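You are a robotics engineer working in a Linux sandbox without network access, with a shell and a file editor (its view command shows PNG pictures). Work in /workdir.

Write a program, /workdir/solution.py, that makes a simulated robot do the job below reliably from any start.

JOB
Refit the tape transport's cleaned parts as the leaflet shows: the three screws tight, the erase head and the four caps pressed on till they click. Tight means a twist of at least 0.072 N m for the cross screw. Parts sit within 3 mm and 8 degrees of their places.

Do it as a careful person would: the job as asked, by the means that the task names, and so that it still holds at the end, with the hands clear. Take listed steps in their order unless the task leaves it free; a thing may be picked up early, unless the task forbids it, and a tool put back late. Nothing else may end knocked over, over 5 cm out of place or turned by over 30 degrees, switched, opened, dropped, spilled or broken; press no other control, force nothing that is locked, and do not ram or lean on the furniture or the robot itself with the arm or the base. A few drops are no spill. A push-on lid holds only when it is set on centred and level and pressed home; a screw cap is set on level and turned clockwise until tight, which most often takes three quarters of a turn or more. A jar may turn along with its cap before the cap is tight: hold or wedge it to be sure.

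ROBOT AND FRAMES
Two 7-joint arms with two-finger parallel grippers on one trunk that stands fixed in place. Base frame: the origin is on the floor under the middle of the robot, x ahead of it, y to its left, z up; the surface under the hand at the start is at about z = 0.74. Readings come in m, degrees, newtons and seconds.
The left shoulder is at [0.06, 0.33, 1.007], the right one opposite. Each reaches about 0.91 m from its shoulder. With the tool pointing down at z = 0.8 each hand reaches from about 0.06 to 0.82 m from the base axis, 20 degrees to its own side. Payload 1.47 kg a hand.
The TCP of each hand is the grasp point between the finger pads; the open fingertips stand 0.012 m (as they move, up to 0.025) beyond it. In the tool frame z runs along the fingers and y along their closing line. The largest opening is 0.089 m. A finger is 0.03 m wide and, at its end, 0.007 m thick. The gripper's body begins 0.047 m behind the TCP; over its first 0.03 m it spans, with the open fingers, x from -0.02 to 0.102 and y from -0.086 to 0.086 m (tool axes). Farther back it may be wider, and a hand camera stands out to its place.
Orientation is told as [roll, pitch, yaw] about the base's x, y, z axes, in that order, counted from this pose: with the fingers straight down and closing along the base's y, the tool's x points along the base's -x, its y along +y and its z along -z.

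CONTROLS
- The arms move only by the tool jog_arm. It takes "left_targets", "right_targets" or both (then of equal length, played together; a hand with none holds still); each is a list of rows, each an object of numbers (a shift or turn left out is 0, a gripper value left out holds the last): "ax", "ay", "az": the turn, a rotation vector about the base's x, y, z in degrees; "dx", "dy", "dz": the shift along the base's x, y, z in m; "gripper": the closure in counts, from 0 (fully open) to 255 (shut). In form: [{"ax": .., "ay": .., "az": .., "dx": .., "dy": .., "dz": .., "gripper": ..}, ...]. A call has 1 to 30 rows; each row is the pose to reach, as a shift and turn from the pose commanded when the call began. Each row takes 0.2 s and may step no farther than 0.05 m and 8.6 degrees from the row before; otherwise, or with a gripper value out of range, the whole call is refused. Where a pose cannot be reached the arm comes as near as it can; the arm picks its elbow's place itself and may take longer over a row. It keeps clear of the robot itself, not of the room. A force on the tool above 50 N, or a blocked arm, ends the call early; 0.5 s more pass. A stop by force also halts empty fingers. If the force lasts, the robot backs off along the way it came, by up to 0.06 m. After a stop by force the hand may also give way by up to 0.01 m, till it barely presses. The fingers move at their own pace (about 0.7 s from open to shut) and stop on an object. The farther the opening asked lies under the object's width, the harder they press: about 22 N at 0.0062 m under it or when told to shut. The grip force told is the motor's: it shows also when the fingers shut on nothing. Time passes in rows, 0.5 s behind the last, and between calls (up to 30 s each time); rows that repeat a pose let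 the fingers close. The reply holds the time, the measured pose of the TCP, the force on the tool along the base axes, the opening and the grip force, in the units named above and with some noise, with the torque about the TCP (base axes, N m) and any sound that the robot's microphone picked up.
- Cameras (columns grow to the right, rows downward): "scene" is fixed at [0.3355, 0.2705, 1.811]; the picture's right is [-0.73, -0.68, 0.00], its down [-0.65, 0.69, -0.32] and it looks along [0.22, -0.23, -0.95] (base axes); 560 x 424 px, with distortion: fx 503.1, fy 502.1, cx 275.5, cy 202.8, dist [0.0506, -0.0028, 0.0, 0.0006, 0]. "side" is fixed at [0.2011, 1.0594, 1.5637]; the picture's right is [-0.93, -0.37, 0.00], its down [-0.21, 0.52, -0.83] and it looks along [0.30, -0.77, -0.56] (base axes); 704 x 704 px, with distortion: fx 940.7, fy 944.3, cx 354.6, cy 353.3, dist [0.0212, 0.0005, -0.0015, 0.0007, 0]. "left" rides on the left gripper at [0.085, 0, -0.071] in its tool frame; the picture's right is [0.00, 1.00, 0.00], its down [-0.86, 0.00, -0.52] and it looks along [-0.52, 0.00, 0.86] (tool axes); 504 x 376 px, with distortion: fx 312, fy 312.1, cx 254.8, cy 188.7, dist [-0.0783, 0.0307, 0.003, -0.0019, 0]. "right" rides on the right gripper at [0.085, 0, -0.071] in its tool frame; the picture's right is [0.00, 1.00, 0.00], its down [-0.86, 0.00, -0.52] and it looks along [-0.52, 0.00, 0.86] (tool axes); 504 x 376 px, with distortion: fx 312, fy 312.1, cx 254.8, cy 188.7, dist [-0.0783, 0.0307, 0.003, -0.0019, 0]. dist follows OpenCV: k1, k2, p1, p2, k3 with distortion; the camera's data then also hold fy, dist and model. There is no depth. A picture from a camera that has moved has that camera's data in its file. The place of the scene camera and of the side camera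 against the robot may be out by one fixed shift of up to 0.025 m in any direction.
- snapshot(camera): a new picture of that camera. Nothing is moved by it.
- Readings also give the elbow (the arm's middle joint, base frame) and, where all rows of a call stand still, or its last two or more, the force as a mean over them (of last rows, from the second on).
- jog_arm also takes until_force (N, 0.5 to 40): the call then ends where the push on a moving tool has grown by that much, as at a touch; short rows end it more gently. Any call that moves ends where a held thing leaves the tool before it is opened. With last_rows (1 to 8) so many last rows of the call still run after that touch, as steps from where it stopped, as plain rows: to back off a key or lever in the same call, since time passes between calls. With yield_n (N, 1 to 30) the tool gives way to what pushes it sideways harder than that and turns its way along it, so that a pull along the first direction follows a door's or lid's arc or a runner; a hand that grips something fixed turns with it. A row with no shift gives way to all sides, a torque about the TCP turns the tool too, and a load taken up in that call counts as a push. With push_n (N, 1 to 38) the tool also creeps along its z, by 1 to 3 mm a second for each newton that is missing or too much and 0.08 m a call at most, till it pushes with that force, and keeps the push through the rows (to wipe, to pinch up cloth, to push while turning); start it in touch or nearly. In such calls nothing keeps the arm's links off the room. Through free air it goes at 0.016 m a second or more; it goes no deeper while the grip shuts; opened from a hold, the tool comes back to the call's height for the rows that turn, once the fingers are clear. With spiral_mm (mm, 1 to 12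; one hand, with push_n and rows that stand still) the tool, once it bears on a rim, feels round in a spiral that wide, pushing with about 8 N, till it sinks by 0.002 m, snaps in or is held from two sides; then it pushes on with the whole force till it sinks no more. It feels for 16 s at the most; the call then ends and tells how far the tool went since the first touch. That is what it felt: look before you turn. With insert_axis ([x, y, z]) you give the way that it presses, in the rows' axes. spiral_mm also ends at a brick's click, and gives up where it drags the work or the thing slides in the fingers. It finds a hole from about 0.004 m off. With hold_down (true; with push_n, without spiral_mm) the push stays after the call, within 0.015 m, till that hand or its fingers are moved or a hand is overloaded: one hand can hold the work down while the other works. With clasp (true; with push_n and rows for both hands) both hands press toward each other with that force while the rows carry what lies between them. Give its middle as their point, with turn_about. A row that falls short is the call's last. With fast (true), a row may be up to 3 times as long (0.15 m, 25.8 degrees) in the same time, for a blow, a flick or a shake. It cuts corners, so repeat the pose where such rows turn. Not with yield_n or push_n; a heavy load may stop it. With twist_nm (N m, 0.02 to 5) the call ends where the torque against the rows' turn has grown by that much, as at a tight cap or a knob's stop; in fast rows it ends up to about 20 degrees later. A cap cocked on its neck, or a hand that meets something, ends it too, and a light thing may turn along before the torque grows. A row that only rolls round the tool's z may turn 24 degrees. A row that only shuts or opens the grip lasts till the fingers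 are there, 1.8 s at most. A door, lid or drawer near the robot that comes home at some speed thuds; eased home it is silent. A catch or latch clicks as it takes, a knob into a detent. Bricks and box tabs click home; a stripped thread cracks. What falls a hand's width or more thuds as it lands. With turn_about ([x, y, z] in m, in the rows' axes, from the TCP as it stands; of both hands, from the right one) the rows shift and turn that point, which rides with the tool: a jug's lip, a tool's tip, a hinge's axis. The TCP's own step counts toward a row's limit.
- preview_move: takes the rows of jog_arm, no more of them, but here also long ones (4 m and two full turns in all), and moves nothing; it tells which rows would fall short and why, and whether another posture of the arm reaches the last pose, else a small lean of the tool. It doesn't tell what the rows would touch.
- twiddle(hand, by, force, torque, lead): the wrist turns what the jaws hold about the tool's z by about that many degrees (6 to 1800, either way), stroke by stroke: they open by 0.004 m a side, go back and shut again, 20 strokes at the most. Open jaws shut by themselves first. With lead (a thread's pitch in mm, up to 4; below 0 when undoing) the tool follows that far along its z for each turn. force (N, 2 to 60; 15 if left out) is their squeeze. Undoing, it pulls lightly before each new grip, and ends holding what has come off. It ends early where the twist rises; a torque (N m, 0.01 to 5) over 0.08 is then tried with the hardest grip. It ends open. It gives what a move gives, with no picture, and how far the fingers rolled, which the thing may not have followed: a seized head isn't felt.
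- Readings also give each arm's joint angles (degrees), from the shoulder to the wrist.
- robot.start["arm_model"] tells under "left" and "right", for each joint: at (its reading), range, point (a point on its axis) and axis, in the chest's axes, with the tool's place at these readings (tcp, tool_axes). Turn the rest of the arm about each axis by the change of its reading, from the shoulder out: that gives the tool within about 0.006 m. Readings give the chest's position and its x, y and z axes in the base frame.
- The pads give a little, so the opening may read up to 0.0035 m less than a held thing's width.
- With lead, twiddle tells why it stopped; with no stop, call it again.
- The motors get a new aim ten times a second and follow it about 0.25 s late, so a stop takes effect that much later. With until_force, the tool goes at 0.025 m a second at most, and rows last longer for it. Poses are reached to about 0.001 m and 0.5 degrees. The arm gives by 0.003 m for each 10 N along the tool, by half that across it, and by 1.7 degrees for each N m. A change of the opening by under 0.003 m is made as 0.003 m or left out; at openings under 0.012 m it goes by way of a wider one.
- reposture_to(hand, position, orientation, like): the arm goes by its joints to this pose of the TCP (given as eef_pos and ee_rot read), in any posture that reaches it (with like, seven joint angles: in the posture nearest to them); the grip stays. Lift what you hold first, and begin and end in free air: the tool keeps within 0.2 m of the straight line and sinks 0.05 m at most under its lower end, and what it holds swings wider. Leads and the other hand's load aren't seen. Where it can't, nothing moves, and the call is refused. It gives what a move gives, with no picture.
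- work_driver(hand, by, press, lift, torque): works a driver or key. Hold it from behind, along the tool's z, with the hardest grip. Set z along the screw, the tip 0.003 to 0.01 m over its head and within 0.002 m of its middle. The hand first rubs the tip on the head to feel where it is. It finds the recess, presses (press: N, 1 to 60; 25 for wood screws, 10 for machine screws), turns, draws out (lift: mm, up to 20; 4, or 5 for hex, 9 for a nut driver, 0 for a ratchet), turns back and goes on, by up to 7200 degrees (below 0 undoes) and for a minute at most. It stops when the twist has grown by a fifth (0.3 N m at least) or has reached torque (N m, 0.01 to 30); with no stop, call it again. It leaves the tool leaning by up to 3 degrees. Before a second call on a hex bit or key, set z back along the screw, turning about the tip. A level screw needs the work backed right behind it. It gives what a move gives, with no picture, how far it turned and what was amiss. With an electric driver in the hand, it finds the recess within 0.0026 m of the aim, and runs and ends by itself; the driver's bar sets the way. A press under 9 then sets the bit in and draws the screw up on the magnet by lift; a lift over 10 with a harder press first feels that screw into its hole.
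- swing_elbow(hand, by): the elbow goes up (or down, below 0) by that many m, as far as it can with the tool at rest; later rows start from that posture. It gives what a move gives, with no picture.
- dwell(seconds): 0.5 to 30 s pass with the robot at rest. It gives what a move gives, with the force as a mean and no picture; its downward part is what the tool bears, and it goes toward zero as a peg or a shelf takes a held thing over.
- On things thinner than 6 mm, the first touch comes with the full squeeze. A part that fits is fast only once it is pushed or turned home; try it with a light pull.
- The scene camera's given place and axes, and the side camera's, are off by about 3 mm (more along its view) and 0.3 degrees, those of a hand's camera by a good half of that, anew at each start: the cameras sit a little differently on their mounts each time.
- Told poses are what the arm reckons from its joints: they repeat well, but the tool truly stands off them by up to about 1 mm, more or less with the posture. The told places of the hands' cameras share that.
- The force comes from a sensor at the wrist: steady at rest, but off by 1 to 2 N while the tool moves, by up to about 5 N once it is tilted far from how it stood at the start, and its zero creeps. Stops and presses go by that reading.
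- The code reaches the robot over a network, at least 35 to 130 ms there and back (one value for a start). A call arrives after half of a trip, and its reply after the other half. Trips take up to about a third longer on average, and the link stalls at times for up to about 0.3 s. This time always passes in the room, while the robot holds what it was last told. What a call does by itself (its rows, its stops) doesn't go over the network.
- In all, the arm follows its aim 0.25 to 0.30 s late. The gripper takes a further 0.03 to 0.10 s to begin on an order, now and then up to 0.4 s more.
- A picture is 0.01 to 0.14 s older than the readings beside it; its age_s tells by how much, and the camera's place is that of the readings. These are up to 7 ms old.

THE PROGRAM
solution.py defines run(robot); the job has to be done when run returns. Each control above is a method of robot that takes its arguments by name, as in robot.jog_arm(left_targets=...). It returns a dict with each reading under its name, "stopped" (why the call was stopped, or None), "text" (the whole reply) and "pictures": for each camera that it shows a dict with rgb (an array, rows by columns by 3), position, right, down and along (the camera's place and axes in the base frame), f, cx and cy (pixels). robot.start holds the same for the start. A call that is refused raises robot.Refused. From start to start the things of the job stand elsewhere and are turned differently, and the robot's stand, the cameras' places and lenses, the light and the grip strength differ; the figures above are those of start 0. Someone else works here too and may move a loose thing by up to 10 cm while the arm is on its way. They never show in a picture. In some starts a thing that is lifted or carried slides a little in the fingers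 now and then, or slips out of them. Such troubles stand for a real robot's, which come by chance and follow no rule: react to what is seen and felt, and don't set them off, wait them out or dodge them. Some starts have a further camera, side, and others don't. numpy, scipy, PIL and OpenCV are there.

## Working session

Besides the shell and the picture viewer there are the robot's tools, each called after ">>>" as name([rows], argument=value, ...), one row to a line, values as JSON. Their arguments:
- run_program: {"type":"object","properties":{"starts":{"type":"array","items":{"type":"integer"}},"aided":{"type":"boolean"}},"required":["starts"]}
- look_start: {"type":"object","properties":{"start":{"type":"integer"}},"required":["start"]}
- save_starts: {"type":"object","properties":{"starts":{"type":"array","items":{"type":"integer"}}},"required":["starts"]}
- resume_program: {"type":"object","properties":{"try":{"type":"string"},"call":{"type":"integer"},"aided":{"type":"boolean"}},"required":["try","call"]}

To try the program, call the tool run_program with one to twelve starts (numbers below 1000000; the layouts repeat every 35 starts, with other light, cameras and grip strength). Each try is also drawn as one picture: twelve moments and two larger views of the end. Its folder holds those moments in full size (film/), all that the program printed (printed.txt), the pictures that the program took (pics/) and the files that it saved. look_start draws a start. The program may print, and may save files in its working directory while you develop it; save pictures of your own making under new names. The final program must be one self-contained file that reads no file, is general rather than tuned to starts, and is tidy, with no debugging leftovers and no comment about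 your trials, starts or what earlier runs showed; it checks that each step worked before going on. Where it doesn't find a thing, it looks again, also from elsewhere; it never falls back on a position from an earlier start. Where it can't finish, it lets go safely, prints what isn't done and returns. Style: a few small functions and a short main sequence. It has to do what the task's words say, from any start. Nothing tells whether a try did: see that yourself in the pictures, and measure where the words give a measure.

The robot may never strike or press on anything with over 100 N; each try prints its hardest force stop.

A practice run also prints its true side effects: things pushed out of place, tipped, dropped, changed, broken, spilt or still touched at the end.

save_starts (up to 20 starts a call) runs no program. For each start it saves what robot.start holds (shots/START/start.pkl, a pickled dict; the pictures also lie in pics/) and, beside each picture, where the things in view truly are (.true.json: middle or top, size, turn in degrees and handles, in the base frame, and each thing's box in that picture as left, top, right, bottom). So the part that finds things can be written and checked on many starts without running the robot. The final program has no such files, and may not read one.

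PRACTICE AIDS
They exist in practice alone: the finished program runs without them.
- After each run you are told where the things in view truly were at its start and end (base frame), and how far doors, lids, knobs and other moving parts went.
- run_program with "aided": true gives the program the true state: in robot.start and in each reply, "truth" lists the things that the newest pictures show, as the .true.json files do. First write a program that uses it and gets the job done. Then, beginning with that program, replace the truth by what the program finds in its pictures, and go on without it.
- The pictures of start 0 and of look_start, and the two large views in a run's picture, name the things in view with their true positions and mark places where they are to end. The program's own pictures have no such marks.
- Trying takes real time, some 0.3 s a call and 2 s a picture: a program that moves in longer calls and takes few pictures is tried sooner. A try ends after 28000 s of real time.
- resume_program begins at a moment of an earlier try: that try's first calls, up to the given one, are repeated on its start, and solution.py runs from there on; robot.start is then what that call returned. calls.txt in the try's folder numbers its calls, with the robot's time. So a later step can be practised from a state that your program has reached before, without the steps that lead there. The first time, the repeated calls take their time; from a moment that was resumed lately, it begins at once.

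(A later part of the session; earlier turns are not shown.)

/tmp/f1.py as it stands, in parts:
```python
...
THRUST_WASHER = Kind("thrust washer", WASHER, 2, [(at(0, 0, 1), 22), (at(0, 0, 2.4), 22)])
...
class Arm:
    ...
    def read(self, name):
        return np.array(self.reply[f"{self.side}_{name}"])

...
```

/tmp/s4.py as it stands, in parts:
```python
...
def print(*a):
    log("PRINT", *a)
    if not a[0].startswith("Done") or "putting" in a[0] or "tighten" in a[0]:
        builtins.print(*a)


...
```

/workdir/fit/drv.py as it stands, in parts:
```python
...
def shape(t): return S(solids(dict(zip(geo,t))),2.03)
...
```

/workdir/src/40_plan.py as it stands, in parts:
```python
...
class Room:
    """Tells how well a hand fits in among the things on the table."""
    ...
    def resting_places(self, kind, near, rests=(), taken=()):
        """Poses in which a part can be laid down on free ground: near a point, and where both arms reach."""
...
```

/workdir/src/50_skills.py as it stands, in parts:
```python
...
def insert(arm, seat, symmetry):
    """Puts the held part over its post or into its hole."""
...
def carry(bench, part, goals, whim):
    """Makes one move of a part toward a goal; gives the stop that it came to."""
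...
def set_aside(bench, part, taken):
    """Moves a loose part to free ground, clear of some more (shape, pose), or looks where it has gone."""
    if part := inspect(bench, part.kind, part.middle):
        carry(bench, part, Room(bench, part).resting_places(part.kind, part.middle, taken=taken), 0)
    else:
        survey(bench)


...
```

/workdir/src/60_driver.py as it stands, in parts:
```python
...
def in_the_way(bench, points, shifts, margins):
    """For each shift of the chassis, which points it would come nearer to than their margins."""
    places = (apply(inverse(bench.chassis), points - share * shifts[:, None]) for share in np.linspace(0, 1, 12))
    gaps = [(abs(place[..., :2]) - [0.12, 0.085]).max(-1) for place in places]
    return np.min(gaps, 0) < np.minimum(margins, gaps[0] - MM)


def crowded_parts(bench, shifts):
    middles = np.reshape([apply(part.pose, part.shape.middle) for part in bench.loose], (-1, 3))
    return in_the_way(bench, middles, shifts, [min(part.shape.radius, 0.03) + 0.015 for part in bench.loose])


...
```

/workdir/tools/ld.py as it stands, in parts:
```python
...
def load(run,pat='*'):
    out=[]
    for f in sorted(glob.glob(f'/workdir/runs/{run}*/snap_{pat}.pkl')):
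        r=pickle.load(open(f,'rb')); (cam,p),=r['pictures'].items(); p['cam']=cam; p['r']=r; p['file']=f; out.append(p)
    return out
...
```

```bash
cd /workdir && for s in 61 55 52; do echo == $s; grep -v "^ *[0-9.]* #[0-9]* *\. [LR] " runs/031_start$s/log.txt | tail -n 7 | cut -c1-170;  grep "stock v" runs/031_start$s/log.txt | cut -c1-170; done; echo; grep -h "above 50\|50 N\|force on the tool" runs/031_start57/log.txt | cut -c1-260; grep "WASHER\|pressed\|shut\|lifted\|squeezed\|!!" runs/031_start18/log.txt | cut -c1-170; grep -B8 "!! Trouble the fingers did not" runs/031_start18/log.txt | cut -c1-220;  grep " lay_down\|inspect" runs/031_start55/log.txt | cut -c1-110 | head -40
```

```text
== 61
  139.2 #75      -> [604.1, -87.6, 795.3, 0.2, 0.1, 95.3] 
  139.2 #75     height -0.5014488366789083 aside 0.43172163017800996
  139.2 #75   PRINT Done: head drum.
  139.2 #75   refit . audio head
  139.2 #75    locate . audio head
  139.2 #75     inspect . audio head [593.3, -488.7, 763.6]
  151.2 #84     survey . 1
   60.7 #46    stock v 2 chassis [644.1, -63.2, 779.4, 0.1, -0.1, 94.9] missing [] cpu 30
== 55
  635.1 #370    -> None cpu 28
  635.1 #370   -> None cpu 29
  635.1 #370  PRINT Done: bringing the chassis into reach.
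  635.1 #370  refit . head drum
  635.1 #370   locate . head drum
  635.1 #370    inspect . head drum [610.8, 523.1, 745.9]
  671.7 #378    survey . 1
   58.5 #46    stock v 2 chassis [712.6, 40.2, 779.6, 0.0, 0.0, -90.0] missing [] cpu 33
  210.5 #124    stock v 18 chassis [633.5, 51.0, 779.7, 0.1, 0.1, -64.6] missing [] cpu 29
  523.3 #311   stock v 46 chassis [633.3, 51.1, 779.6, 0.0, -0.1, -64.7] missing [] cpu 28
  635.1 #370    stock v 60 chassis [593.1, 42.1, 779.7, 0.2, 0.1, -54.7] missing [] cpu 27
== 52
  634.9 #372     fit screw v[68, 69] moved [0.6, 0.0, -0.4, 1.2, -0.7, 0.3] agree 0.50 n140
  634.9 #372     -> [671.4, -33.7, 794.9, 0.8, 0.9, -88.2] 
  634.9 #372    height -0.3710271220569439 aside 0.5475951504436654
  634.9 #372  PRINT Done: left drum screw.
  634.9 #372  refit . right drum screw
  634.9 #372   locate . screw
  634.9 #372    survey . 1
   56.7 #46    stock v 2 chassis [663.4, -59.5, 779.4, 0.1, 0.0, -90.0] missing [] cpu 23
  195.8 #123    stock v 18 chassis [629.8, -71.5, 779.5, 0.1, -0.0, -89.8] missing [] cpu 27
  297.5 #179    stock v 32 chassis [629.9, -71.5, 779.2, 0.0, 0.0, -89.8] missing ['guide roller'] cpu 25

  788.8 #462     . R jog_ 30 {'push_n': 10, 'twist_nm': 0.12} [661.9, -90.4, 981.1] F[-0.2, -0.5, 0.1] T[0.07, -0.06, -0.04] w29.2/23.2 stops so far: 1, the hardest at 50 N | stopped in row 13 (right hand): the force on the tool passed its limit at 50 N (the r
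  790.2 #463     . R jog_ 4 {} [662.0, -90.1, 1003.0] F[-0.4, -0.5, -0.9] T[0.07, -0.06, -0.02] w29.2/23.0 stops so far: 1, the hardest at 50 N
  792.6 #465     . R jog_ 8 {} [661.8, -90.2, 1016.5] F[0.0, -0.2, -1.0] T[0.04, 0.01, -0.02] w29.2/22.7 stops so far: 1, the hardest at 50 N
  794.6 #466     . R jog_ 7 {} [662.1, -89.2, 1015.6] F[-0.3, -0.6, -1.2] T[0.1, -0.05, -0.03] w29.2/22.4 stops so far: 1, the hardest at 50 N
  795.8 #467     . R jog_ 3 {} [662.1, -89.2, 1003.6] F[-0.3, -0.4, -1.3] T[0.05, -0.04, -0.04] w29.2/22.8 stops so far: 1, the hardest at 50 N
  797.8 #469     . R jog_ 4 {} [662.8, -90.5, 988.0] F[-0.3, -0.5, -1.1] T[0.08, -0.02, -0.03] w29.2/23.0 stops so far: 1, the hardest at 50 N
  800.4 #470     . R jog_ 13 {'until_force': 4} [662.6, -90.6, 981.5] F[-0.4, -0.8, -1.0] T[0.03, -0.02, -0.03] w29.2/22.5 stops so far: 1, the hardest at 50 N | stopped in row 10 (right hand): FORCE
  807.1 #471     . R jog_ 30 {'push_n': 10, 'twist_nm': 0.12} [661.6, -90.9, 980.6] F[-2.2, -1.3, 8.9] T[-0.04, 0.35, -0.01] w29.2/22.7 stops so far: 1, the hardest at 50 N
  808.5 #472     . R jog_ 4 {} [661.7, -90.5, 995.7] F[-0.2, -0.5, -1.2] T[0.07, -0.04, -0.03] w29.2/22.8 stops so far: 1, the hardest at 50 N
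  809.7 #473     . R jog_ 3 {} [661.6, -90.5, 995.7] F[-0.1, -0.4, -1.1] T[0.06, -0.02, -0.03] w29.2/23.4 stops so far: 1, the hardest at 50 N
  810.9 #474     . R jog_ 3 {} [662.0, -91.4, 1003.6] F[-0.3, -0.4, -1.2] T[0.06, -0.03, -0.03] w29.2/22.8 stops so far: 1, the hardest at 50 N
  813.5 #476     . R jog_ 9 {} [661.9, -90.6, 1016.3] F[-0.2, -0.3, -1.2] T[0.04, -0.03, -0.03] w29.2/22.0 stops so far: 1, the hardest at 50 N
  816.0 #477     . R jog_ 9 {} [662.2, -90.6, 1016.4] F[0.1, -0.3, -1.1] T[0.04, 0.01, -0.04] w29.2/23.0 stops so far: 1, the hardest at 50 N
  818.4 #478     . R jog_ 9 {} [662.4, -90.2, 1016.6] F[-0.2, -0.5, -0.9] T[0.08, -0.03, -0.03] w29.2/23.2 stops so far: 1, the hardest at 50 N
  820.6 #479     . R jog_ 8 {} [662.3, -90.0, 1016.1] F[-0.3, -0.5, -1.1] T[0.08, -0.03, -0.03] w29.2/22.6 stops so far: 1, the hardest at 50 N
  821.8 #480     . R jog_ 3 {} [662.3, -89.9, 1003.8] F[-0.1, -0.5, -1.1] T[0.08, -0.01, -0.03] w29.2/22.8 stops so far: 1, the hardest at 50 N
  823.6 #482     . R jog_ 4 {} [663.2, -90.0, 988.7] F[0.1, -0.5, -0.8] T[0.07, 0.02, -0.03] w29.2/22.8 stops so far: 1, the hardest at 50 N
  824.9 #483     . R jog_ 3 {} [663.5, -90.2, 988.2] F[0.2, -0.5, -1.1] T[0.08, 0.04, -0.03] w29.2/23.1 stops so far: 1, the hardest at 50 N
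  827.8 #484     . R jog_ 13 {'until_force': 4} [663.5, -90.2, 981.5] F[0.3, -0.6, -0.3] T[0.12, -0.05, -0.03] w29.2/23.2 stops so far: 1, the hardest at 50 N | stopped in row 12 (right hand): FORCE
  834.5 #485     . R jog_ 30 {'push_n': 10, 'twist_nm': 0.12} [661.4, -90.4, 980.1] F[-1.4, -0.7, 9.1] T[-0.01, 0.25, -0.02] w29.2/22.5 stops so far: 1, the hardest at 50 N
  835.9 #486     . R jog_ 4 {} [661.4, -90.6, 995.9] F[-0.2, -0.4, -1.1] T[0.07, -0.03, -0.03] w29.2/23.2 stops so far: 1, the hardest at 50 N
  837.1 #487     . R jog_ 3 {} [661.4, -90.6, 996.0] F[0.0, -0.5, -1.4] T[0.09, 0.0, -0.03] w29.2/22.9 stops so far: 1, the hardest at 50 N
  838.3 #488     . R jog_ 3 {} [661.6, -90.5, 1003.9] F[0.2, -0.1, -1.1] T[0.02, 0.04, -0.03] w29.2/23.2 stops so far: 1, the hardest at 50 N
  841.0 #490     . R jog_ 9 {} [661.8, -90.8, 1015.6] F[0.1, -0.1, -2.1] T[0.0, 0.0, -0.01] w29.2/23.2 stops so far: 1, the hardest at 50 N
  843.5 #491     . R jog_ 9 {} [662.0, -90.2, 1015.7] F[0.0, -0.3, -1.2] T[0.04, 0.0, -0.03] w29.2/22.9 stops so far: 1, the hardest at 50 N
  846.0 #492     . R jog_ 9 {} [661.1, -89.4, 1016.8] F[-0.1, -0.5, -1.2] T[0.07, -0.01, -0.03] w29.2/22.8 stops so far: 1, the hardest at 50 N
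  848.2 #493     . R jog_ 8 {} [662.2, -89.1, 1016.7] F[-0.1, -0.5, -1.3] T[0.08, -0.01, -0.04] w29.2/23.1 stops so far: 1, the hardest at 50 N
  849.5 #494     . R jog_ 3 {} [661.8, -90.0, 1004.5] F[0.0, -0.6, -0.9] T[0.09, 0.01, -0.02] w29.2/23.2 stops so far: 1, the hardest at 50 N
  851.4 #496     . R jog_ 4 {} [662.5, -90.5, 988.3] F[0.2, -0.6, -1.2] T[0.09, 0.03, -0.03] w29.2/23.3 stops so far: 1, the hardest at 50 N
  852.6 #497     . R jog_ 3 {} [662.7, -90.7, 988.5] F[0.1, -0.4, -1.1] T[0.06, 0.02, -0.02] w29.2/22.7 stops so far: 1, the hardest at 50 N
  853.9 #498     . R jog_ 3 {} [662.6, -89.7, 988.4] F[-0.1, -0.6, -1.4] T[0.09, 0.0, -0.03] w29.2/22.0 stops so far: 1, the hardest at 50 N
  857.0 #499     . R jog_ 13 {'until_force': 4} [662.7, -89.7, 980.9] F[0.3, -0.7, 0.1] T[0.1, -0.02, -0.02] w29.2/23.0 stops so far: 1, the hardest at 50 N | stopped in row 13 (right hand): FORCE
  863.6 #500     . R jog_ 30 {'push_n': 10, 'twist_nm': 0.12} [661.3, -89.5, 979.7] F[-1.2, -0.9, 9.3] T[-0.08, 0.23, -0.02] w29.2/22.7 stops so far: 1, the hardest at 50 N
  865.0 #501     . R jog_ 4 {} [661.7, -89.7, 996.3] F[0.1, -0.3, -1.0] T[0.05, 0.02, -0.04] w29.2/23.2 stops so far: 1, the hardest at 50 N
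  866.2 #502     . R jog_ 3 {} [661.6, -89.6, 996.3] F[0.2, -0.5, -0.9] T[0.08, 0.03, -0.04] w29.2/22.6 stops so far: 1, the hardest at 50 N
  867.4 #503     . R jog_ 3 {} [661.3, -89.6, 1003.9] F[-0.1, -0.6, -0.8] T[0.09, -0.01, -0.02] w29.2/23.1 stops so far: 1, the hardest at 50 N
  870.1 #505     . R jog_ 9 {} [661.2, -89.8, 1016.1] F[0.3, -0.6, -1.1] T[0.07, 0.04, -0.03] w29.2/22.9 stops so far: 1, the hardest at 50 N
  872.6 #506     . R jog_ 9 {} [661.2, -89.6, 1016.2] F[0.2, -0.3, -0.9] T[0.04, 0.04, -0.04] w29.2/22.9 stops so far: 1, the hardest at 50 N
  875.2 #507     . R jog_ 9 {} [661.8, -90.1, 1016.6] F[-0.1, -0.8, -1.0] T[0.11, 0.01, -0.04] w29.2/22.5 stops so far: 1, the hardest at 50 N
  877.4 #508     . R jog_ 8 {} [661.3, -90.0, 1016.9] F[0.0, -0.4, -1.1] T[0.06, 0.02, -0.03] w29.2/22.8 stops so far: 1, the hardest at 50 N
  878.7 #509     . R jog_ 3 {} [661.2, -89.8, 1004.2] F[0.1, -0.4, -1.1] T[0.06, 0.02, -0.05] w29.2/23.2 stops so far: 1, the hardest at 50 N
  880.6 #511     . R jog_ 4 {} [662.8, -90.5, 989.2] F[-0.1, -0.3, -1.0] T[0.04, 0.0, -0.03] w29.2/22.8 stops so far: 1, the hardest at 50 N
  883.8 #512     . R jog_ 13 {'until_force': 4} [662.7, -91.0, 980.6] F[0.2, -0.5, 0.0] T[0.04, 0.02, -0.03] w29.2/22.5 stops so far: 1, the hardest at 50 N | stopped in row 13 (right hand): FORCE
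  890.4 #513     . R jog_ 30 {'push_n': 10, 'twist_nm': 0.12} [661.1, -91.5, 979.0] F[-1.4, -1.1, 9.3] T[-0.01, 0.23, -0.01] w29.2/22.6 stops so far: 1, the hardest at 50 N
  892.0 #514     . R jog_ 5 {} [661.6, -90.9, 996.3] F[-0.1, -0.5, -1.0] T[0.07, 0.0, -0.04] w29.2/22.7 stops so far: 1, the hardest at 50 N
  893.2 #515     . R jog_ 3 {} [661.6, -90.9, 996.4] F[0.0, -0.6, -1.1] T[0.08, 0.01, -0.04] w29.2/22.6 stops so far: 1, the hardest at 50 N
  894.4 #516     . R jog_ 3 {} [661.2, -91.4, 1003.2] F[0.0, -0.7, -1.1] T[0.1, 0.0, -0.04] w29.2/22.9 stops so far: 1, the hardest at 50 N
  897.2 #518     . R jog_ 9 {} [661.0, -90.3, 1016.2] F[-0.4, -0.4, -1.0] T[0.07, -0.05, -0.03] w29.2/22.7 stops so far: 1, the hardest at 50 N
  899.9 #519     . R jog_ 9 {} [661.0, -90.8, 1015.2] F[0.0, -0.6, -1.3] T[0.07, -0.01, -0.05] w29.2/23.0 stops so far: 1, the hardest at 50 N
  902.3 #520     . R jog_ 9 {} [661.0, -90.7, 1016.9] F[0.3, -0.6, -0.7] T[0.09, 0.04, -0.04] w29.2/23.2 stops so far: 1, the hardest at 50 N
  904.5 #521     . R jog_ 8 {} [660.6, -90.0, 1016.1] F[0.2, -0.7, -1.1] T[0.09, 0.02, -0.05] w29.2/22.9 stops so far: 1, the hardest at 50 N
  905.7 #522     . R jog_ 3 {} [661.8, -89.5, 1003.5] F[0.2, -0.5, -1.0] T[0.07, 0.03, -0.03] w29.2/22.7 stops so far: 1, the hardest at 50 N
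  907.6 #524     . R jog_ 4 {} [663.1, -90.3, 988.1] F[0.0, -0.5, -1.1] T[0.07, 0.01, -0.04] w29.2/23.0 stops so far: 1, the hardest at 50 N
  910.8 #525     . R jog_ 13 {'until_force': 4} [663.4, -90.5, 980.0] F[0.2, -0.9, 0.1] T[0.1, -0.03, -0.05] w29.2/22.9 stops so far: 1, the hardest at 50 N | stopped in row 13 (right hand): FORCE
  916.1 #526     . R jog_ 30 {'push_n': 10, 'twist_nm': 0.12} [663.4, -90.8, 978.7] F[0.2, -0.8, 0.1] T[0.12, -0.03, -0.01] w29.6/23.2 stops so far: 1, the hardest at 50 N | stopped in row 22 (right hand): the torque grew by the amount asked; the commanded pos
  917.7 #527     . R jog_ 5 {} [663.2, -90.8, 1003.1] F[-0.2, -0.8, -1.0] T[0.11, -0.03, 0.0] w29.6/23.1 stops so far: 1, the hardest at 50 N
  920.3 #529      . R jog_ 9 {} [654.0, -77.7, 1016.3] F[0.3, -0.6, -0.8] T[0.09, 0.02, -0.02] w29.6/22.5 stops so far: 1, the hardest at 50 N
  922.8 #530      . R jog_ 9 {} [641.2, -61.6, 1016.4] F[0.4, -0.7, -1.0] T[0.1, 0.07, -0.02] w29.6/22.7 stops so far: 1, the hardest at 50 N
  925.0 #531      . R jog_ 8 {} [631.7, -48.2, 1015.6] F[0.2, -1.0, -1.3] T[0.15, 0.02, -0.04] w29.6/22.5 stops so far: 1, the hardest at 50 N
  925.9 #532      . R swin 0 {'by': 0.2} [631.6, -48.3, 1015.7] F[0.2, -1.0, -1.2] T[0.14, 0.04, -0.03] w29.6/22.9 right hand out of reach, approached as far as the arm can: row 1 | stops so far: 1, the hardest at 50 N
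  927.1 #533      . R jog_ 3 {} [631.8, -47.9, 1007.9] F[0.1, -0.8, -1.0] T[0.1, 0.01, -0.05] w29.6/23.2 stops so far: 1, the hardest at 50 N
  928.6 #535     . R jog_ 2 {} [632.4, -49.1, 977.8] F[0.3, -1.0, -1.0] T[0.14, 0.04, -0.06] w29.6/23.2 stops so far: 1, the hardest at 50 N
  931.6 #536     . R jog_ 18 {'until_force': 3} [632.8, -48.8, 959.7] F[0.1, -0.9, -0.4] T[0.11, 0.01, -0.05] w29.6/22.9 stops so far: 1, the hardest at 50 N | stopped in row 12 (right hand): FORCE
  933.3 #537     . R jog_ 5 {} [632.6, -49.0, 1007.9] F[0.2, -0.8, -1.2] T[0.13, 0.05, -0.05] w29.6/23.3 stops so far: 1, the hardest at 50 N
  934.6 #539     . R jog_ 2 {} [632.9, 6.2, 1012.8] F[-0.4, -1.2, -0.8] T[0.15, -0.05, -0.06] w29.6/22.4 stops so far: 1, the hardest at 50 N
  935.5 #540     . R swin 0 {'by': 0.2} [632.9, 6.1, 1012.6] F[-0.1, -1.1, -1.1] T[0.14, 0.0, -0.05] w29.6/22.6 right hand out of reach, approached as far as the arm can: row 1 | stops so far: 1, the hardest at 50 N
  936.8 #541     . R jog_ 3 {} [632.9, 6.1, 1012.7] F[-0.1, -0.9, -1.0] T[0.12, 0.0, -0.05] w29.6/22.8 stops so far: 1, the hardest at 50 N
  938.8 #543     . R jog_ 4 {} [634.2, 5.3, 997.2] F[0.2, -1.0, -1.0] T[0.14, 0.05, -0.02] w29.6/22.6 stops so far: 1, the hardest at 50 N
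  941.0 #544     . R jog_ 13 {'until_force': 4} [635.1, 5.2, 992.5] F[0.5, -1.3, 0.1] T[0.11, -0.01, -0.04] w29.6/22.9 stops so far: 1, the hardest at 50 N | stopped in row 9 (right hand): FORCE
  947.7 #545     . R jog_ 30 {'push_n': 10, 'twist_nm': 0.12} [633.5, 6.6, 990.9] F[-1.0, -2.0, 9.0] T[0.0, 0.14, -0.03] w29.6/23.3 stops so far: 1, the hardest at 50 N
  949.2 #546     . R jog_ 4 {} [633.4, 5.6, 1005.1] F[0.1, -0.6, -0.9] T[0.07, 0.01, -0.02] w29.6/23.1 stops so far: 1, the hardest at 50 N
  950.5 #547     . R jog_ 3 {} [633.4, 5.6, 1005.3] F[0.2, -0.6, -1.0] T[0.07, 0.03, -0.02] w29.6/22.8 stops so far: 1, the hardest at 50 N
  951.7 #548     . R jog_ 3 {} [632.9, 7.0, 1012.6] F[0.1, -0.8, -1.0] T[0.1, 0.02, -0.02] w29.6/23.0 stops so far: 1, the hardest at 50 N
  954.2 #550     . R jog_ 9 {} [633.9, 7.0, 1013.7] F[0.3, -0.6, -0.6] T[0.08, 0.04, -0.02] w29.6/23.0 stops so far: 1, the hardest at 50 N
  956.4 #551     . R jog_ 8 {} [633.8, 6.4, 1012.3] F[0.0, -0.9, -1.8] T[0.13, 0.01, -0.03] w29.6/23.1 stops so far: 1, the hardest at 50 N
  958.7 #552     . R jog_ 8 {} [633.2, 6.6, 1012.7] F[0.3, -0.8, -1.0] T[0.12, 0.04, -0.03] w29.6/22.8 stops so far: 1, the hardest at 50 N
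  961.3 #553     . R jog_ 8 {} [633.3, 6.3, 1012.4] F[0.2, -0.8, -1.1] T[0.1, 0.05, -0.03] w29.6/23.3 stops so far: 1, the hardest at 50 N
  962.2 #554     . R swin 0 {'by': 0.2} [633.3, 6.3, 1012.6] F[0.1, -0.8, -1.3] T[0.11, 0.03, -0.03] w29.6/23.3 right hand out of reach, approached as far as the arm can: row 1 | stops so far: 1, the hardest at 50 N
  963.4 #555     . R jog_ 3 {} [633.3, 6.3, 1012.6] F[0.0, -0.7, -1.2] T[0.1, 0.02, -0.03] w29.6/22.8 stops so far: 1, the hardest at 50 N
  965.3 #557     . R jog_ 4 {} [632.2, 4.5, 997.0] F[0.1, -1.0, -1.2] T[0.14, 0.02, -0.04] w29.6/23.0 stops so far: 1, the hardest at 50 N
  967.9 #558     . R jog_ 13 {'until_force': 4} [632.1, 4.5, 991.7] F[0.2, -1.1, -0.2] T[0.14, -0.02, -0.04] w29.6/22.6 stops so far: 1, the hardest at 50 N | stopped in row 10 (right hand): FORCE
  975.5 #559     . R jog_ 30 {'push_n': 10, 'twist_nm': 0.12} [631.5, 5.6, 990.2] F[-1.4, -1.2, 8.4] T[0.02, 0.16, 0.0] w29.2/22.2 stops so far: 1, the hardest at 50 N
  976.9 #560     . R jog_ 4 {} [631.6, 5.3, 1005.1] F[0.1, -0.5, -1.0] T[0.08, 0.02, -0.02] w29.2/23.3 stops so far: 1, the hardest at 50 N
  978.1 #561     . R jog_ 3 {} [631.6, 5.3, 1005.1] F[0.1, -0.5, -1.0] T[0.08, 0.02, -0.02] w29.2/22.8 stops so far: 1, the hardest at 50 N
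  979.3 #562     . R jog_ 3 {} [631.4, 5.4, 1012.7] F[0.0, -0.7, -0.9] T[0.1, 0.01, -0.02] w29.2/22.9 stops so far: 1, the hardest at 50 N
  981.9 #564     . R jog_ 9 {} [631.0, 5.7, 1012.4] F[0.2, -1.2, -1.3] T[0.18, 0.02, -0.03] w29.2/22.4 stops so far: 1, the hardest at 50 N
  984.1 #565     . R jog_ 8 {} [631.3, 4.6, 1013.3] F[-0.1, -1.0, -1.5] T[0.13, -0.02, -0.02] w29.2/22.8 stops so far: 1, the hardest at 50 N
< truncated lines 121-467 >
...stopped in row 9 (right hand): FORCE
 1765.4 #972    . R jog_ 2 {} [600.3, -225.8, 776.7] F[-0.4, -0.6, -0.1] T[0.08, -0.05, -0.03] w23.3/0.1 stops so far: 1, the hardest at 50 N
 1766.6 #973    . R jog_ 3 {} [599.5, -226.2, 806.7] F[-0.5, -0.8, 0.0] T[0.09, -0.07, -0.02] w23.3/0.1 stops so far: 1, the hardest at 50 N
 1768.5 #974    . R jog_ 4 {} [635.2, -254.6, 801.6] F[-0.7, -0.9, -0.1] T[0.13, -0.11, -0.04] w88.8/0.1 stops so far: 1, the hardest at 50 N
 1769.5 #975    . R swin 0 {'by': 0.2} [634.6, -254.2, 800.7] F[-0.4, -0.9, -0.1] T[0.13, -0.05, -0.03] w88.8/0.2 right hand out of reach, approached as far as the arm can: row 1 | stops so far: 1, the hardest at 50 N
 1770.8 #976    . R jog_ 3 {} [634.5, -254.2, 800.6] F[-0.4, -0.9, 0.2] T[0.11, -0.04, -0.02] w88.8/0.0 stops so far: 1, the hardest at 50 N
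 1772.7 #978    . R jog_ 5 {} [555.4, -240.5, 823.3] F[-0.6, -0.9, 0.1] T[0.13, -0.09, -0.04] w88.8/0.0 stops so far: 1, the hardest at 50 N
 1773.6 #979    . R swin 0 {'by': 0.2} [555.7, -240.5, 823.3] F[-0.5, -0.9, 0.1] T[0.13, -0.08, -0.04] w88.8/0.0 right hand out of reach, approached as far as the arm can: row 1 | stops so far: 1, the hardest at 50 N
 1774.8 #980    . R jog_ 3 {} [556.1, -240.4, 801.0] F[-0.5, -0.9, 0.0] T[0.11, -0.07, -0.03] w88.8/0.0 stops so far: 1, the hardest at 50 N
 1779.2 #982    . R jog_ 5 {} [575.0, -238.7, 824.5] F[-1.0, -1.2, 0.0] T[0.14, -0.09, -0.11] w26.6/0.1 stops so far: 1, the hardest at 50 N
 1780.2 #983    . R swin 0 {'by': 0.2} [575.0, -237.5, 823.9] F[-0.8, -0.5, 0.0] T[0.08, -0.08, -0.08] w26.6/0.1 right hand out of reach, approached as far as the arm can: row 1 | stops so far: 1, the hardest at 50 N
 1781.9 #984    . R jog_ 5 {} [600.5, -238.7, 823.6] F[-0.7, -1.4, -0.2] T[0.14, -0.04, -0.11] w26.6/0.1 stops so far: 1, the hardest at 50 N
 1782.9 #985    . R swin 0 {'by': 0.2} [600.3, -238.6, 823.6] F[-0.7, -1.4, 0.0] T[0.13, -0.04, -0.1] w26.6/0.2 right hand out of reach, approached as far as the arm can: row 1 | stops so far: 1, the hardest at 50 N
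 1784.1 #986    . R jog_ 3 {} [600.4, -238.7, 816.7] F[-0.7, -1.3, -0.1] T[0.11, -0.03, -0.12] w26.6/0.1 stops so far: 1, the hardest at 50 N
 1786.7 #987    . R jog_ 10 {'until_force': 5} [600.4, -238.3, 784.3] F[-0.8, -1.5, 0.1] T[0.09, -0.05, -0.13] w26.6/0.0 stops so far: 1, the hardest at 50 N
 1788.5 #988    . R jog_ 6 {'until_force': 3} [600.6, -238.0, 779.7] F[-0.7, -1.7, 0.1] T[0.11, -0.04, -0.11] w26.6/0.0 stops so far: 1, the hardest at 50 N
 1789.7 #989    . R jog_ 2 {} [600.6, -238.0, 779.6] F[-0.9, -1.4, 0.0] T[0.1, -0.05, -0.15] w18.1/22.8 stops so far: 1, the hardest at 50 N
 1791.1 #990    . R jog_ 4 {} [600.0, -238.0, 815.3] F[-0.9, -1.4, -0.3] T[0.13, -0.05, -0.13] w18.1/22.6 stops so far: 1, the hardest at 50 N
 1793.5 #991    . R jog_ 8 {} [608.8, -161.8, 872.2] F[-0.5, -1.5, -0.2] T[0.16, -0.06, -0.03] w18.1/22.9 stops so far: 1, the hardest at 50 N
 1794.7 #992    . R swin 0 {'by': 0.2} [608.9, -161.6, 872.1] F[-0.8, -1.0, -0.1] T[0.11, -0.08, -0.09] w18.1/23.0 right hand out of reach, approached as far as the arm can: row 1 | stops so far: 1, the hardest at 50 N
 1796.9 #993    . R jog_ 8 {} [622.6, -38.5, 871.9] F[-0.5, -1.0, 0.0] T[0.12, -0.08, 0.03] w18.1/22.9 stops so far: 1, the hardest at 50 N
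 1799.1 #994    . R jog_ 8 {} [633.5, 70.0, 872.1] F[-1.0, -0.5, 0.3] T[0.07, -0.09, 0.04] w18.1/22.6 stops so far: 1, the hardest at 50 N
 1800.5 #995    . R jog_ 4 {} [633.7, 69.7, 833.2] F[-1.0, -0.6, 0.5] T[0.09, -0.07, 0.05] w18.1/23.3 stops so far: 1, the hardest at 50 N
 1801.9 #997     . R jog_ 3 {} [634.7, 70.2, 828.4] F[-0.9, -0.5, 0.2] T[0.07, -0.08, 0.03] w18.1/23.3 stops so far: 1, the hardest at 50 N
 1804.7 #998     . R jog_ 14 {'until_force': 10} [635.0, 70.7, 822.9] F[-0.5, -0.3, 1.5] T[0.08, -0.12, 0.04] w18.1/23.0 stops so far: 1, the hardest at 50 N | stopped in row 11 (right hand): FORCE
 1807.5 #999     . R jog_ 17 {'until_force': 16} [634.6, 70.1, 816.2] F[2.1, 1.1, 1.3] T[0.06, -0.25, 0.06] w18.1/23.1 heard: snap | stops so far: 1, the hardest at 50 N | stopped in row 11 (right hand): FORCE
 1808.7 #1000   . R jog_ 2 {} [633.2, 69.5, 816.0] F[-1.0, -0.4, 0.2] T[0.07, -0.11, 0.03] w23.3/0.0 stops so far: 1, the hardest at 50 N
 1809.9 #1001   . R jog_ 3 {} [633.3, 69.4, 840.1] F[-1.0, -0.3, 0.6] T[0.06, -0.09, 0.02] w23.3/0.1 stops so far: 1, the hardest at 50 N
 1812.8 #1002    . R jog_ 10 {} [608.3, -84.7, 901.1] F[-1.2, -0.7, 0.4] T[0.11, -0.13, 0.02] w23.3/0.0 stops so far: 1, the hardest at 50 N
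 1815.5 #1003    . R jog_ 10 {} [578.2, -276.9, 969.7] F[-0.7, -0.5, 0.6] T[0.07, -0.09, 0.01] w23.3/0.0 stops so far: 1, the hardest at 50 N
 1817.9 #1004    . R jog_ 9 {} [550.1, -449.7, 1029.3] F[-0.7, -0.5, -0.2] T[0.05, -0.09, -0.03] w23.3/0.1 stops so far: 1, the hardest at 50 N
 1819.1 #1005    . R jog_ 3 {} [550.2, -449.7, 1029.2] F[-0.6, -0.4, 0.0] T[0.05, -0.08, -0.03] w23.3/0.1 stops so far: 1, the hardest at 50 N
 1821.0 #1006    . L jog_ 6 {} [497.2, 364.5, 812.5] F[-0.4, 0.3, -0.6] T[-0.03, -0.08, 0.01] w88.8/0.0 stops so far: 1, the hardest at 50 N
 1822.2 #1007    . L jog_ 3 {} [496.9, 364.6, 812.4] F[-0.6, 0.3, -0.8] T[-0.03, -0.1, 0.01] w88.8/0.1 stops so far: 1, the hardest at 50 N
 1823.4 #1009    . L jog_ 2 {} [497.0, 285.4, 812.2] F[-0.2, 0.9, -0.8] T[-0.12, -0.05, 0.01] w88.8/0.0 stops so far: 1, the hardest at 50 N
 1824.6 #1010    . L jog_ 3 {} [496.7, 284.9, 812.3] F[-0.6, 0.5, -0.8] T[-0.07, -0.1, 0.01] w88.8/0.2 stops so far: 1, the hardest at 50 N
 1831.2 #1012   . L jog_ 2 {} [509.2, 325.5, 811.9] F[-0.6, 0.2, -1.3] T[-0.02, -0.08, -0.01] w25.5/0.0 stops so far: 1, the hardest at 50 N
 1832.4 #1013   . L jog_ 3 {} [509.2, 325.5, 811.9] F[-0.7, 0.0, -1.2] T[0.02, -0.1, -0.01] w25.5/0.1 stops so far: 1, the hardest at 50 N
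 1835.0 #1014   . L jog_ 10 {'until_force': 5} [508.9, 325.4, 780.0] F[-0.6, 0.2, -0.8] T[-0.02, -0.1, 0.01] w25.5/0.0 stops so far: 1, the hardest at 50 N
 1836.8 #1015   . L jog_ 6 {'until_force': 3} [509.4, 325.3, 775.8] F[-0.5, 0.3, -0.7] T[-0.02, -0.08, 0.01] w25.5/0.0 stops so far: 1, the hardest at 50 N
 1838.0 #1016   . L jog_ 2 {} [509.3, 325.5, 774.7] F[-0.9, 0.2, -0.8] T[-0.01, -0.14, 0.01] w15.2/22.6 stops so far: 1, the hardest at 50 N
 1839.5 #1017   . L jog_ 4 {} [509.5, 324.7, 811.3] F[-0.8, 0.2, -1.1] T[0.0, -0.12, -0.01] w15.2/23.0 stops so far: 1, the hardest at 50 N
 1841.4 #1018   . L jog_ 6 {} [555.7, 205.5, 848.9] F[-0.9, 0.6, -1.1] T[-0.08, -0.14, 0.01] w15.2/22.8 stops so far: 1, the hardest at 50 N
 1843.2 #1019   . L jog_ 5 {} [616.1, 45.4, 848.1] F[-0.6, 0.6, -0.9] T[-0.07, -0.09, 0.0] w15.2/23.4 stops so far: 1, the hardest at 50 N
 1844.4 #1020   . L jog_ 3 {} [616.0, 45.8, 844.7] F[-0.3, 0.1, -0.7] T[0.01, -0.05, -0.01] w15.2/23.0 stops so far: 1, the hardest at 50 N
 1845.9 #1022    . L jog_ 3 {} [615.1, 45.5, 835.9] F[-0.6, 0.0, -0.8] T[0.02, -0.09, 0.0] w15.2/23.0 stops so far: 1, the hardest at 50 N
 1847.1 #1023    . L jog_ 3 {} [615.3, 45.5, 836.3] F[-0.6, 0.0, -0.9] T[0.03, -0.09, -0.01] w15.2/22.9 stops so far: 1, the hardest at 50 N
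 1848.3 #1024    . L jog_ 3 {} [615.2, 45.8, 836.2] F[-0.6, 0.3, -1.0] T[-0.03, -0.1, 0.0] w15.2/22.5 stops so far: 1, the hardest at 50 N
 1852.7 #1025    . L jog_ 19 {'until_force': 6} [615.4, 46.1, 808.4] F[-2.4, 1.2, 3.2] T[0.01, 0.01, 0.0] w15.2/22.7 stops so far: 1, the hardest at 50 N
 1853.7 #1026   . L jog_ 2 {} [615.4, 46.1, 808.5] F[-0.7, 0.2, -0.7] T[-0.01, -0.09, 0.0] w15.2/22.5 stops so far: 1, the hardest at 50 N
 1854.9 #1027   . L jog_ 2 {} [615.3, 46.3, 808.6] F[-0.7, 0.0, -1.1] T[0.02, -0.1, 0.01] w20.0/0.1 stops so far: 1, the hardest at 50 N
 1856.1 #1028   . L jog_ 3 {} [615.1, 45.9, 832.8] F[-0.5, 0.2, -0.8] T[-0.01, -0.08, 0.0] w20.0/0.1 stops so far: 1, the hardest at 50 N
 1858.5 #1029    . L jog_ 7 {} [608.4, 23.6, 848.6] F[-0.5, 0.4, -1.2] T[-0.03, -0.13, -0.01] w88.8/0.1 stops so far: 1, the hardest at 50 N
 1860.3 #1030    . L jog_ 6 {} [600.7, 0.4, 848.2] F[-0.4, 0.4, -1.0] T[-0.02, -0.13, -0.02] w88.8/0.0 stops so far: 1, the hardest at 50 N
 1861.5 #1031    . L jog_ 3 {} [600.6, 0.4, 839.1] F[-0.8, 0.2, -0.9] T[0.01, -0.17, -0.03] w88.8/0.0 stops so far: 1, the hardest at 50 N
 1863.5 #1033    . L jog_ 2 {} [573.9, 74.8, 839.3] F[-0.8, 0.1, -1.0] T[0.02, -0.19, -0.02] w88.8/0.3 stops so far: 1, the hardest at 50 N
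 1865.5 #1034    . L jog_ 3 {} [573.4, 75.9, 839.2] F[-0.8, 0.2, -1.1] T[0.0, -0.2, -0.03] w88.8/0.0 stops so far: 1, the hardest at 50 N
 1868.4 #1036    . L jog_ 7 {} [426.6, 301.6, 804.2] F[-0.4, 0.5, -1.3] T[-0.06, -0.09, 0.0] w88.8/0.0 stops so far: 1, the hardest at 50 N
 1869.6 #1037    . L jog_ 3 {} [427.0, 301.2, 804.2] F[-0.5, 0.6, -1.2] T[-0.07, -0.1, 0.0] w88.8/0.1 stops so far: 1, the hardest at 50 N
 1870.8 #1039    . L jog_ 2 {} [399.6, 377.2, 804.7] F[0.0, 0.2, -0.9] T[0.01, -0.04, 0.0] w88.8/0.1 stops so far: 1, the hardest at 50 N
 1872.0 #1040    . L jog_ 3 {} [399.6, 377.0, 804.5] F[-0.6, 0.5, -1.1] T[-0.05, -0.11, -0.01] w88.8/0.0 stops so far: 1, the hardest at 50 N
 1877.8 #1042   . L jog_ 4 {} [424.4, 342.7, 803.9] F[-0.9, -0.1, -0.8] T[0.04, -0.13, 0.0] w24.8/0.0 stops so far: 1, the hardest at 50 N
 1879.1 #1043   . L jog_ 3 {} [424.4, 342.8, 803.9] F[-0.9, 0.1, -0.9] T[0.02, -0.13, 0.0] w24.8/0.1 stops so far: 1, the hardest at 50 N
 1881.7 #1044   . L jog_ 10 {'until_force': 5} [424.2, 343.1, 772.1] F[-0.6, 0.6, -1.1] T[-0.08, -0.09, 0.02] w24.8/0.0 stops so far: 1, the hardest at 50 N
 1883.5 #1045   . L jog_ 6 {'until_force': 3} [423.8, 342.8, 767.7] F[-0.6, -0.2, -0.7] T[0.05, -0.09, 0.0] w24.8/0.1 stops so far: 1, the hardest at 50 N
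 1884.7 #1046   . L jog_ 2 {} [425.1, 343.2, 767.8] F[-0.6, 0.3, 0.0] T[-0.05, -0.13, 0.01] w15.2/22.7 stops so far: 1, the hardest at 50 N
 1886.1 #1047   . L jog_ 4 {} [424.2, 343.1, 803.4] F[-0.9, -0.4, -1.2] T[0.07, -0.11, -0.02] w15.2/23.1 stops so far: 1, the hardest at 50 N
 1888.3 #1048   . L jog_ 7 {} [461.4, 263.2, 872.1] F[-0.8, 0.1, -0.8] T[-0.01, -0.13, 0.01] w15.2/23.6 stops so far: 1, the hardest at 50 N
 1890.3 #1049   . L jog_ 7 {} [547.5, 77.9, 872.8] F[-0.7, 0.2, -1.1] T[-0.02, -0.13, -0.02] w15.2/22.9 stops so far: 1, the hardest at 50 N
 1892.1 #1050   . L jog_ 6 {} [608.4, -54.3, 872.5] F[-0.7, 0.0, -1.1] T[0.03, -0.12, -0.02] w15.2/22.9 stops so far: 1, the hardest at 50 N
 1893.3 #1051   . L jog_ 3 {} [608.4, -53.8, 842.7] F[-0.5, 0.5, -1.1] T[-0.02, -0.1, 0.0] w14.8/22.6 stops so far: 1, the hardest at 50 N
 1894.9 #1053    . L jog_ 3 {} [608.2, -53.4, 836.1] F[-0.7, 0.4, -1.3] T[-0.01, -0.14, -0.02] w14.8/22.3 stops so far: 1, the hardest at 50 N
 1896.1 #1054    . L jog_ 3 {} [608.2, -53.4, 836.1] F[-0.7, 0.5, -1.0] T[-0.04, -0.12, -0.02] w14.8/23.2 stops so far: 1, the hardest at 50 N
 1897.3 #1055    . L jog_ 3 {} [608.5, -54.9, 836.2] F[-0.8, 0.5, -1.0] T[-0.04, -0.14, -0.01] w14.8/22.9 stops so far: 1, the hardest at 50 N
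 1898.5 #1056    . L jog_ 3 {} [608.5, -54.7, 836.2] F[-0.9, 0.4, -1.0] T[-0.02, -0.15, -0.02] w14.8/23.1 stops so far: 1, the hardest at 50 N
 1902.9 #1057    . L jog_ 19 {'until_force': 6} [608.8, -55.2, 809.5] F[-2.3, 1.6, 4.0] T[-0.03, -0.07, -0.04] w14.8/22.7 stops so far: 1, the hardest at 50 N
 1903.9 #1058   . L jog_ 2 {} [608.6, -55.3, 809.5] F[-0.6, 0.3, -0.7] T[-0.03, -0.06, -0.02] w14.8/23.1 stops so far: 1, the hardest at 50 N
 1905.1 #1059   . L jog_ 2 {} [608.6, -55.3, 809.5] F[-0.5, 0.5, -1.1] T[-0.03, -0.1, -0.02] w19.6/0.0 stops so far: 1, the hardest at 50 N
 1906.3 #1060   . L jog_ 3 {} [608.8, -55.5, 833.9] F[-0.6, 0.6, -1.0] T[-0.05, -0.11, -0.03] w19.6/0.1 stops so far: 1, the hardest at 50 N
 1908.3 #1061    . L jog_ 5 {} [589.4, -45.1, 848.0] F[-0.7, 0.6, -1.0] T[-0.08, -0.12, 0.01] w88.8/0.2 stops so far: 1, the hardest at 50 N
 1909.9 #1062    . L jog_ 5 {} [564.8, -32.3, 848.3] F[-0.5, 0.4, -0.8] T[-0.08, -0.1, 0.02] w88.8/0.0 stops so far: 1, the hardest at 50 N
 1911.1 #1063    . L jog_ 3 {} [564.4, -32.4, 839.2] F[-1.0, 0.3, -0.9] T[-0.09, -0.18, 0.05] w88.8/0.0 stops so far: 1, the hardest at 50 N
 1912.9 #1065    . L jog_ 5 {} [644.0, -18.3, 848.4] F[-0.7, 0.3, -0.9] T[-0.09, -0.13, 0.02] w88.8/0.1 stops so far: 1, the hardest at 50 N
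 1914.2 #1066    . L jog_ 3 {} [643.7, -18.1, 839.0] F[-0.4, 0.2, -1.1] T[-0.07, -0.09, 0.01] w88.8/0.0 stops so far: 1, the hardest at 50 N
 1917.7 #1068    . L jog_ 6 {} [527.1, 114.8, 848.5] F[-0.6, 0.3, -1.0] T[-0.08, -0.09, 0.02] w88.8/0.0 stops so far: 1, the hardest at 50 N
  108.6 #64    !! Trouble the fingers did not find the thrust washer 
   89.0 #53    -> <thrust washer [613.2, 80.3, 755.1, -0.0, -0.0, -34.5] [0.5, 2.99, 1.0]> 
   89.0 #53   plan . <thrust washer [613.2, 80.3, 755.1, -0.0, -0.0, -34.5] [0.5, 2.99, 1.0]> ([510.0, 0.0, 747.9, 0.0, 0.0, 0.0]) 0
   89.0 #53    -> (L, [613.2, 80.3, 780.4, 180.0, -0.0, -19.5], <thrust washer [-0.0, 0.0, 25.4, 180.0, 0.0, 180.0] []>, 0.022, 0.031, [510.0, 0.0, 747.9, 0.0, 0.0, 0.0]) 
   89.0 #53   pick <thrust washer [613.2, 80.3, 755.1, -0.0, -0.0, -34.5] [0.5, 2.99, 1.0]> L [613.2, 80.3, 780.4, 180.0, -0.0, -19.5] <thrust washer [-0.0, 0.0, 25.4, 180.0, 0.0, 180.0] []> 0.022 0.031
  103.3 #60    . L jog_ 10 {'until_force': 5} [613.2, 80.0, 784.2] F[0.0, -0.5, 0.1] T[0.06, 0.01, 0.0] w30.7/0.0 
  105.1 #61    . L jog_ 6 {'until_force': 3} [613.1, 79.9, 780.0] F[0.3, -0.3, 0.0] T[0.05, 0.05, 0.0] w30.7/0.1 
  106.4 #62    . L jog_ 2 {} [614.3, 78.9, 782.9] F[-0.1, -0.4, 4.7] T[0.05, -0.03, 0.0] w11.5/25.7 
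  108.6 #64    . L jog_ 2 {} [614.2, 78.9, 782.4] F[0.1, -0.3, 0.1] T[0.03, 0.03, 0.01] w30.7/0.1 
  108.6 #64    !! Trouble the fingers did not find the thrust washer 
   58.5 #46     inspect . guide roller [536.0, -3.4, 759.1]
  116.8 #60     lay_down R [490.0, -200.0, 762.1, 180.0, 0.0, 15.0]
  210.5 #124    inspect . thrust washer [661.5, 230.3, 755.9]
  261.4 #138    lay_down L [661.3, 229.7, 754.9, 0.0, -0.0, -179.8]
  269.6 #143    inspect . guide roller [475.7, 157.0, 751.2]
  293.5 #155    lay_down L [490.0, 220.0, 762.1, 180.0, 0.0, -15.0]
  301.0 #160    inspect . thrust washer [661.3, 229.7, 755.9]
  323.0 #174    lay_down L [661.3, 229.7, 754.9, 0.0, -0.0, -179.8]
  331.1 #179    inspect . thrust washer [661.3, 229.7, 755.9]
  349.9 #191    lay_down L [661.3, 229.7, 754.9, 0.0, -0.0, -179.8]
  357.8 #196    inspect . thrust washer [661.3, 229.7, 755.9]
  380.2 #210    lay_down L [661.3, 229.7, 754.9, 0.0, -0.0, -179.8]
  388.1 #215    inspect . thrust washer [661.3, 229.7, 755.9]
  411.2 #229    lay_down L [661.3, 229.7, 754.9, 0.0, -0.0, -179.8]
  419.4 #234    inspect . thrust washer [661.3, 229.7, 755.9]
  440.2 #248    lay_down L [661.3, 229.7, 754.9, 0.0, -0.0, -179.8]
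  448.1 #253    inspect . thrust washer [661.3, 229.7, 755.9]
  470.6 #267    lay_down L [661.3, 229.7, 754.9, 0.0, -0.0, -179.8]
  635.1 #370    inspect . head drum [610.8, 523.1, 745.9]
```

```bash
cd /workdir && python - <<'E'
def sub(p,a,b):
    s=open(p).read(); assert a in s,(p,a); open(p,'w').write(s.replace(a,b))
sub('src/60_driver.py','''    return in_the_way(bench, middles, shifts, [min(part.shape.radius, 0.03) + 0.015 for part in bench.loose])''',
'''    margins = [min(part.shape.radius, 0.03) + (0.002 if part.kind is THRUST_WASHER else 0.015) for part in bench.loose]
    return in_the_way(bench, middles, shifts, margins)''')
sub('src/50_skills.py','''        carry(bench, part, Room(bench, part).resting_places(part.kind, part.middle, taken=taken), 0)
''','''        carry(bench, part, Room(bench, part).resting_places(part.kind, part.middle, taken=[*taken, (part.shape, part.pose)]), 0)
''')
E
grep -A1 "choose_worker" runs/031_start55/log.txt | cut -c1-100 | head -8; grep "until_force': 38\|w5[67]\.\|w5[45]\." runs/031_start55/log.txt runs/031_start57/log.txt runs/031_start58/log.txt | cut -c14-190; grep -h "stock v" runs/031_start5[68]/log.txt | cut -c1-100; awk '$1>140 && $1<175' runs/031_start55/moves.txt | cut -c1-75 | tail -n 8
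python - <<'E'
import sys; sys.path.insert(0,'/workdir/tools')
import pickle,glob,numpy as np,cv2
ims=[]
for s in (61,55):
    fs=sorted(glob.glob(f'/workdir/runs/031_start{s}/snap_*.pkl'))
    L=[]
    for f in fs[::-1]:
        d=pickle.load(open(f,'rb')); L.append((f[-9:],d['t'],d['pictures'][d['side']]['rgb']))
        if len(L)>12: break
    t={61:151.3,55:672}[s]; pick=[x for x in L if x[1]<=t][:2]; print([(a,b) for a,b,c in pick]); ims.append(np.hstack([c for a,b,c in pick]))
cv2.imwrite('/workdir/v/a.png',np.vstack(ims)[...,::-1])
E
```

```text
   58.5 #46   choose_worker .
   58.5 #46    -> (L, [-115.0, 35.0, 0.0]) 
--
  523.3 #311  choose_worker .
  523.3 #311   -> (L, [-50.0, -5.0, 0.0]) 
t55/log.txt:  150.5 #80    . L jog_ 2 {} [760.7, 56.7, 805.3] F[-0.1, -0.5, 0.4] T[0.16, -0.05, 0.35] w57.8/25.1 
t55/log.txt:  157.1 #81    . L jog_ 30 {'until_force': 38} [656.9, 94.5, 806.6] F[12.1, 0.6, 0.1] T[-0.15, 0.05, 0.34] w58.1/24.7 
t55/log.txt:  158.1 #82    . L jog_ 2 {'until_force': 38} [653.6, 95.5, 806.6] F[13.2, 0.4, 0.2] T[-0.18, -0.06, 0.08] w58.1/24.6 
t55/log.txt:  159.6 #83    . L jog_ 4 {'until_force': 38} [645.6, 96.7, 806.8] F[10.9, 5.6, 0.0] T[0.12, -0.18, 0.22] w57.8/24.6 
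t55/log.txt:  581.6 #327   . L jog_ 14 {'until_force': 38} [623.2, 91.2, 805.3] F[12.4, 6.5, 0.1] T[0.31, -0.52, 0.36] w58.1/24.8 
t55/log.txt:  583.2 #328   . L jog_ 5 {'until_force': 38} [612.3, 84.7, 805.0] F[10.8, 10.2, 2.4] T[0.41, -0.25, 0.36] w58.1/24.9 
t57/log.txt:  114.2 #61    . L jog_ 2 {} [706.6, 3.6, 806.9] F[-2.3, -0.5, 0.3] T[0.0, -0.01, 0.13] w57.7/22.6 
t57/log.txt:  118.3 #62    . L jog_ 17 {'until_force': 38} [657.3, -1.4, 806.7] F[14.6, 4.6, -0.2] T[-0.1, 0.18, -0.03] w57.7/22.4 
t57/log.txt:  119.9 #63    . L jog_ 5 {'until_force': 38} [645.2, -11.9, 807.0] F[7.4, 7.3, 0.3] T[0.17, -0.08, -0.22] w57.7/23.2 
t57/log.txt:  258.5 #138    . L jog_ 2 {} [570.2, 299.4, 770.2] F[-0.1, 0.3, 0.1] T[-0.04, -0.01, 0.0] w57.7/22.8 
t57/log.txt:  278.5 #151     . L jog_ 15 {'until_force': 6} [643.6, -5.6, 817.9] F[0.2, 0.3, 0.9] T[-0.04, 0.06, -0.01] w57.7/23.0 stopped in row 15 (left hand): FORCE
t58/log.txt:  133.5 #78    . R jog_ 19 {'until_force': 38} [675.2, -34.2, 806.8] F[14.1, 1.4, 0.4] T[0.03, -0.32, 0.28] w58.1/28.5 
t58/log.txt:  134.9 #79    . R jog_ 4 {'until_force': 38} [667.7, -32.4, 807.3] F[12.2, -4.4, 0.2] T[0.0, 0.0, 0.27] w58.1/28.0 
t58/log.txt:  230.8 #132    . L jog_ 2 {} [751.8, 416.5, 764.8] F[-0.9, 0.0, 0.1] T[0.0, -0.13, -0.01] w57.7/27.8 
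t58/log.txt:  244.3 #139     . L jog_ 15 {'until_force': 6} [675.7, -31.5, 823.6] F[-0.7, 0.3, 0.6] T[-0.05, -0.11, -0.01] w57.7/27.4 stopped in row 15 (left hand): FORCE
   56.5 #46    stock v 2 chassis [596.0, 46.2, 778.5, 0.1, -0.1, -14.5] missing [] cpu 31
   53.1 #46    stock v 2 chassis [691.4, -55.3, 779.4, 0.0, 0.0, -89.3] missing [] cpu 23
  186.7 #121    stock v 18 chassis [624.5, -56.7, 779.1, -0.1, 0.1, -87.2] missing [] cpu 26
  530.8 #334    stock v 56 chassis [624.8, -56.3, 779.1, -0.1, 0.0, -87.2] missing [] cpu 23
  677.3 #421    stock v 74 chassis [624.7, -56.4, 779.1, -0.0, 0.0, -87.2] missing [] cpu 22
163.2 86 l jog_arm 4 [646.1, 96.9, 846.7, -179.7, -15.5, -29.5] [9.3, 29.5,
165.6 87 l jog_arm 8 [634.3, 435.2, 930.3, 179.8, -0.2, 0.1] [-12.0, 23.5, 
166.8 88 l jog_arm 3 [634.4, 435.8, 930.3, 179.9, -0.2, 0.2] [-12.0, 23.5, 
168.4 90 l jog_arm 4 [634.8, 276.2, 929.9, -179.9, -0.2, 0.3] [0.3, 22.3, 6
169.7 91 l jog_arm 3 [634.7, 275.8, 929.8, 179.9, -0.2, 0.2] [0.2, 22.3, 6.
171.4 93 l jog_arm 4 [635.8, 116.9, 930.7, -179.9, -0.2, 0.3] [13.2, 30.1, 
172.6 94 l jog_arm 3 [634.8, 115.9, 929.8, 180.0, -0.2, 0.2] [13.2, 30.0, 9
174.0 96 l jog_arm 3 [760.3, 116.4, 914.1, -179.8, -22.1, -0.3] [15.5, 40.8
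[('020_r.pkl', 151.2), ('019_r.pkl', 148.5)]
[('073_l.pkl', 671.7), ('072_l.pkl', 668.5)]
```

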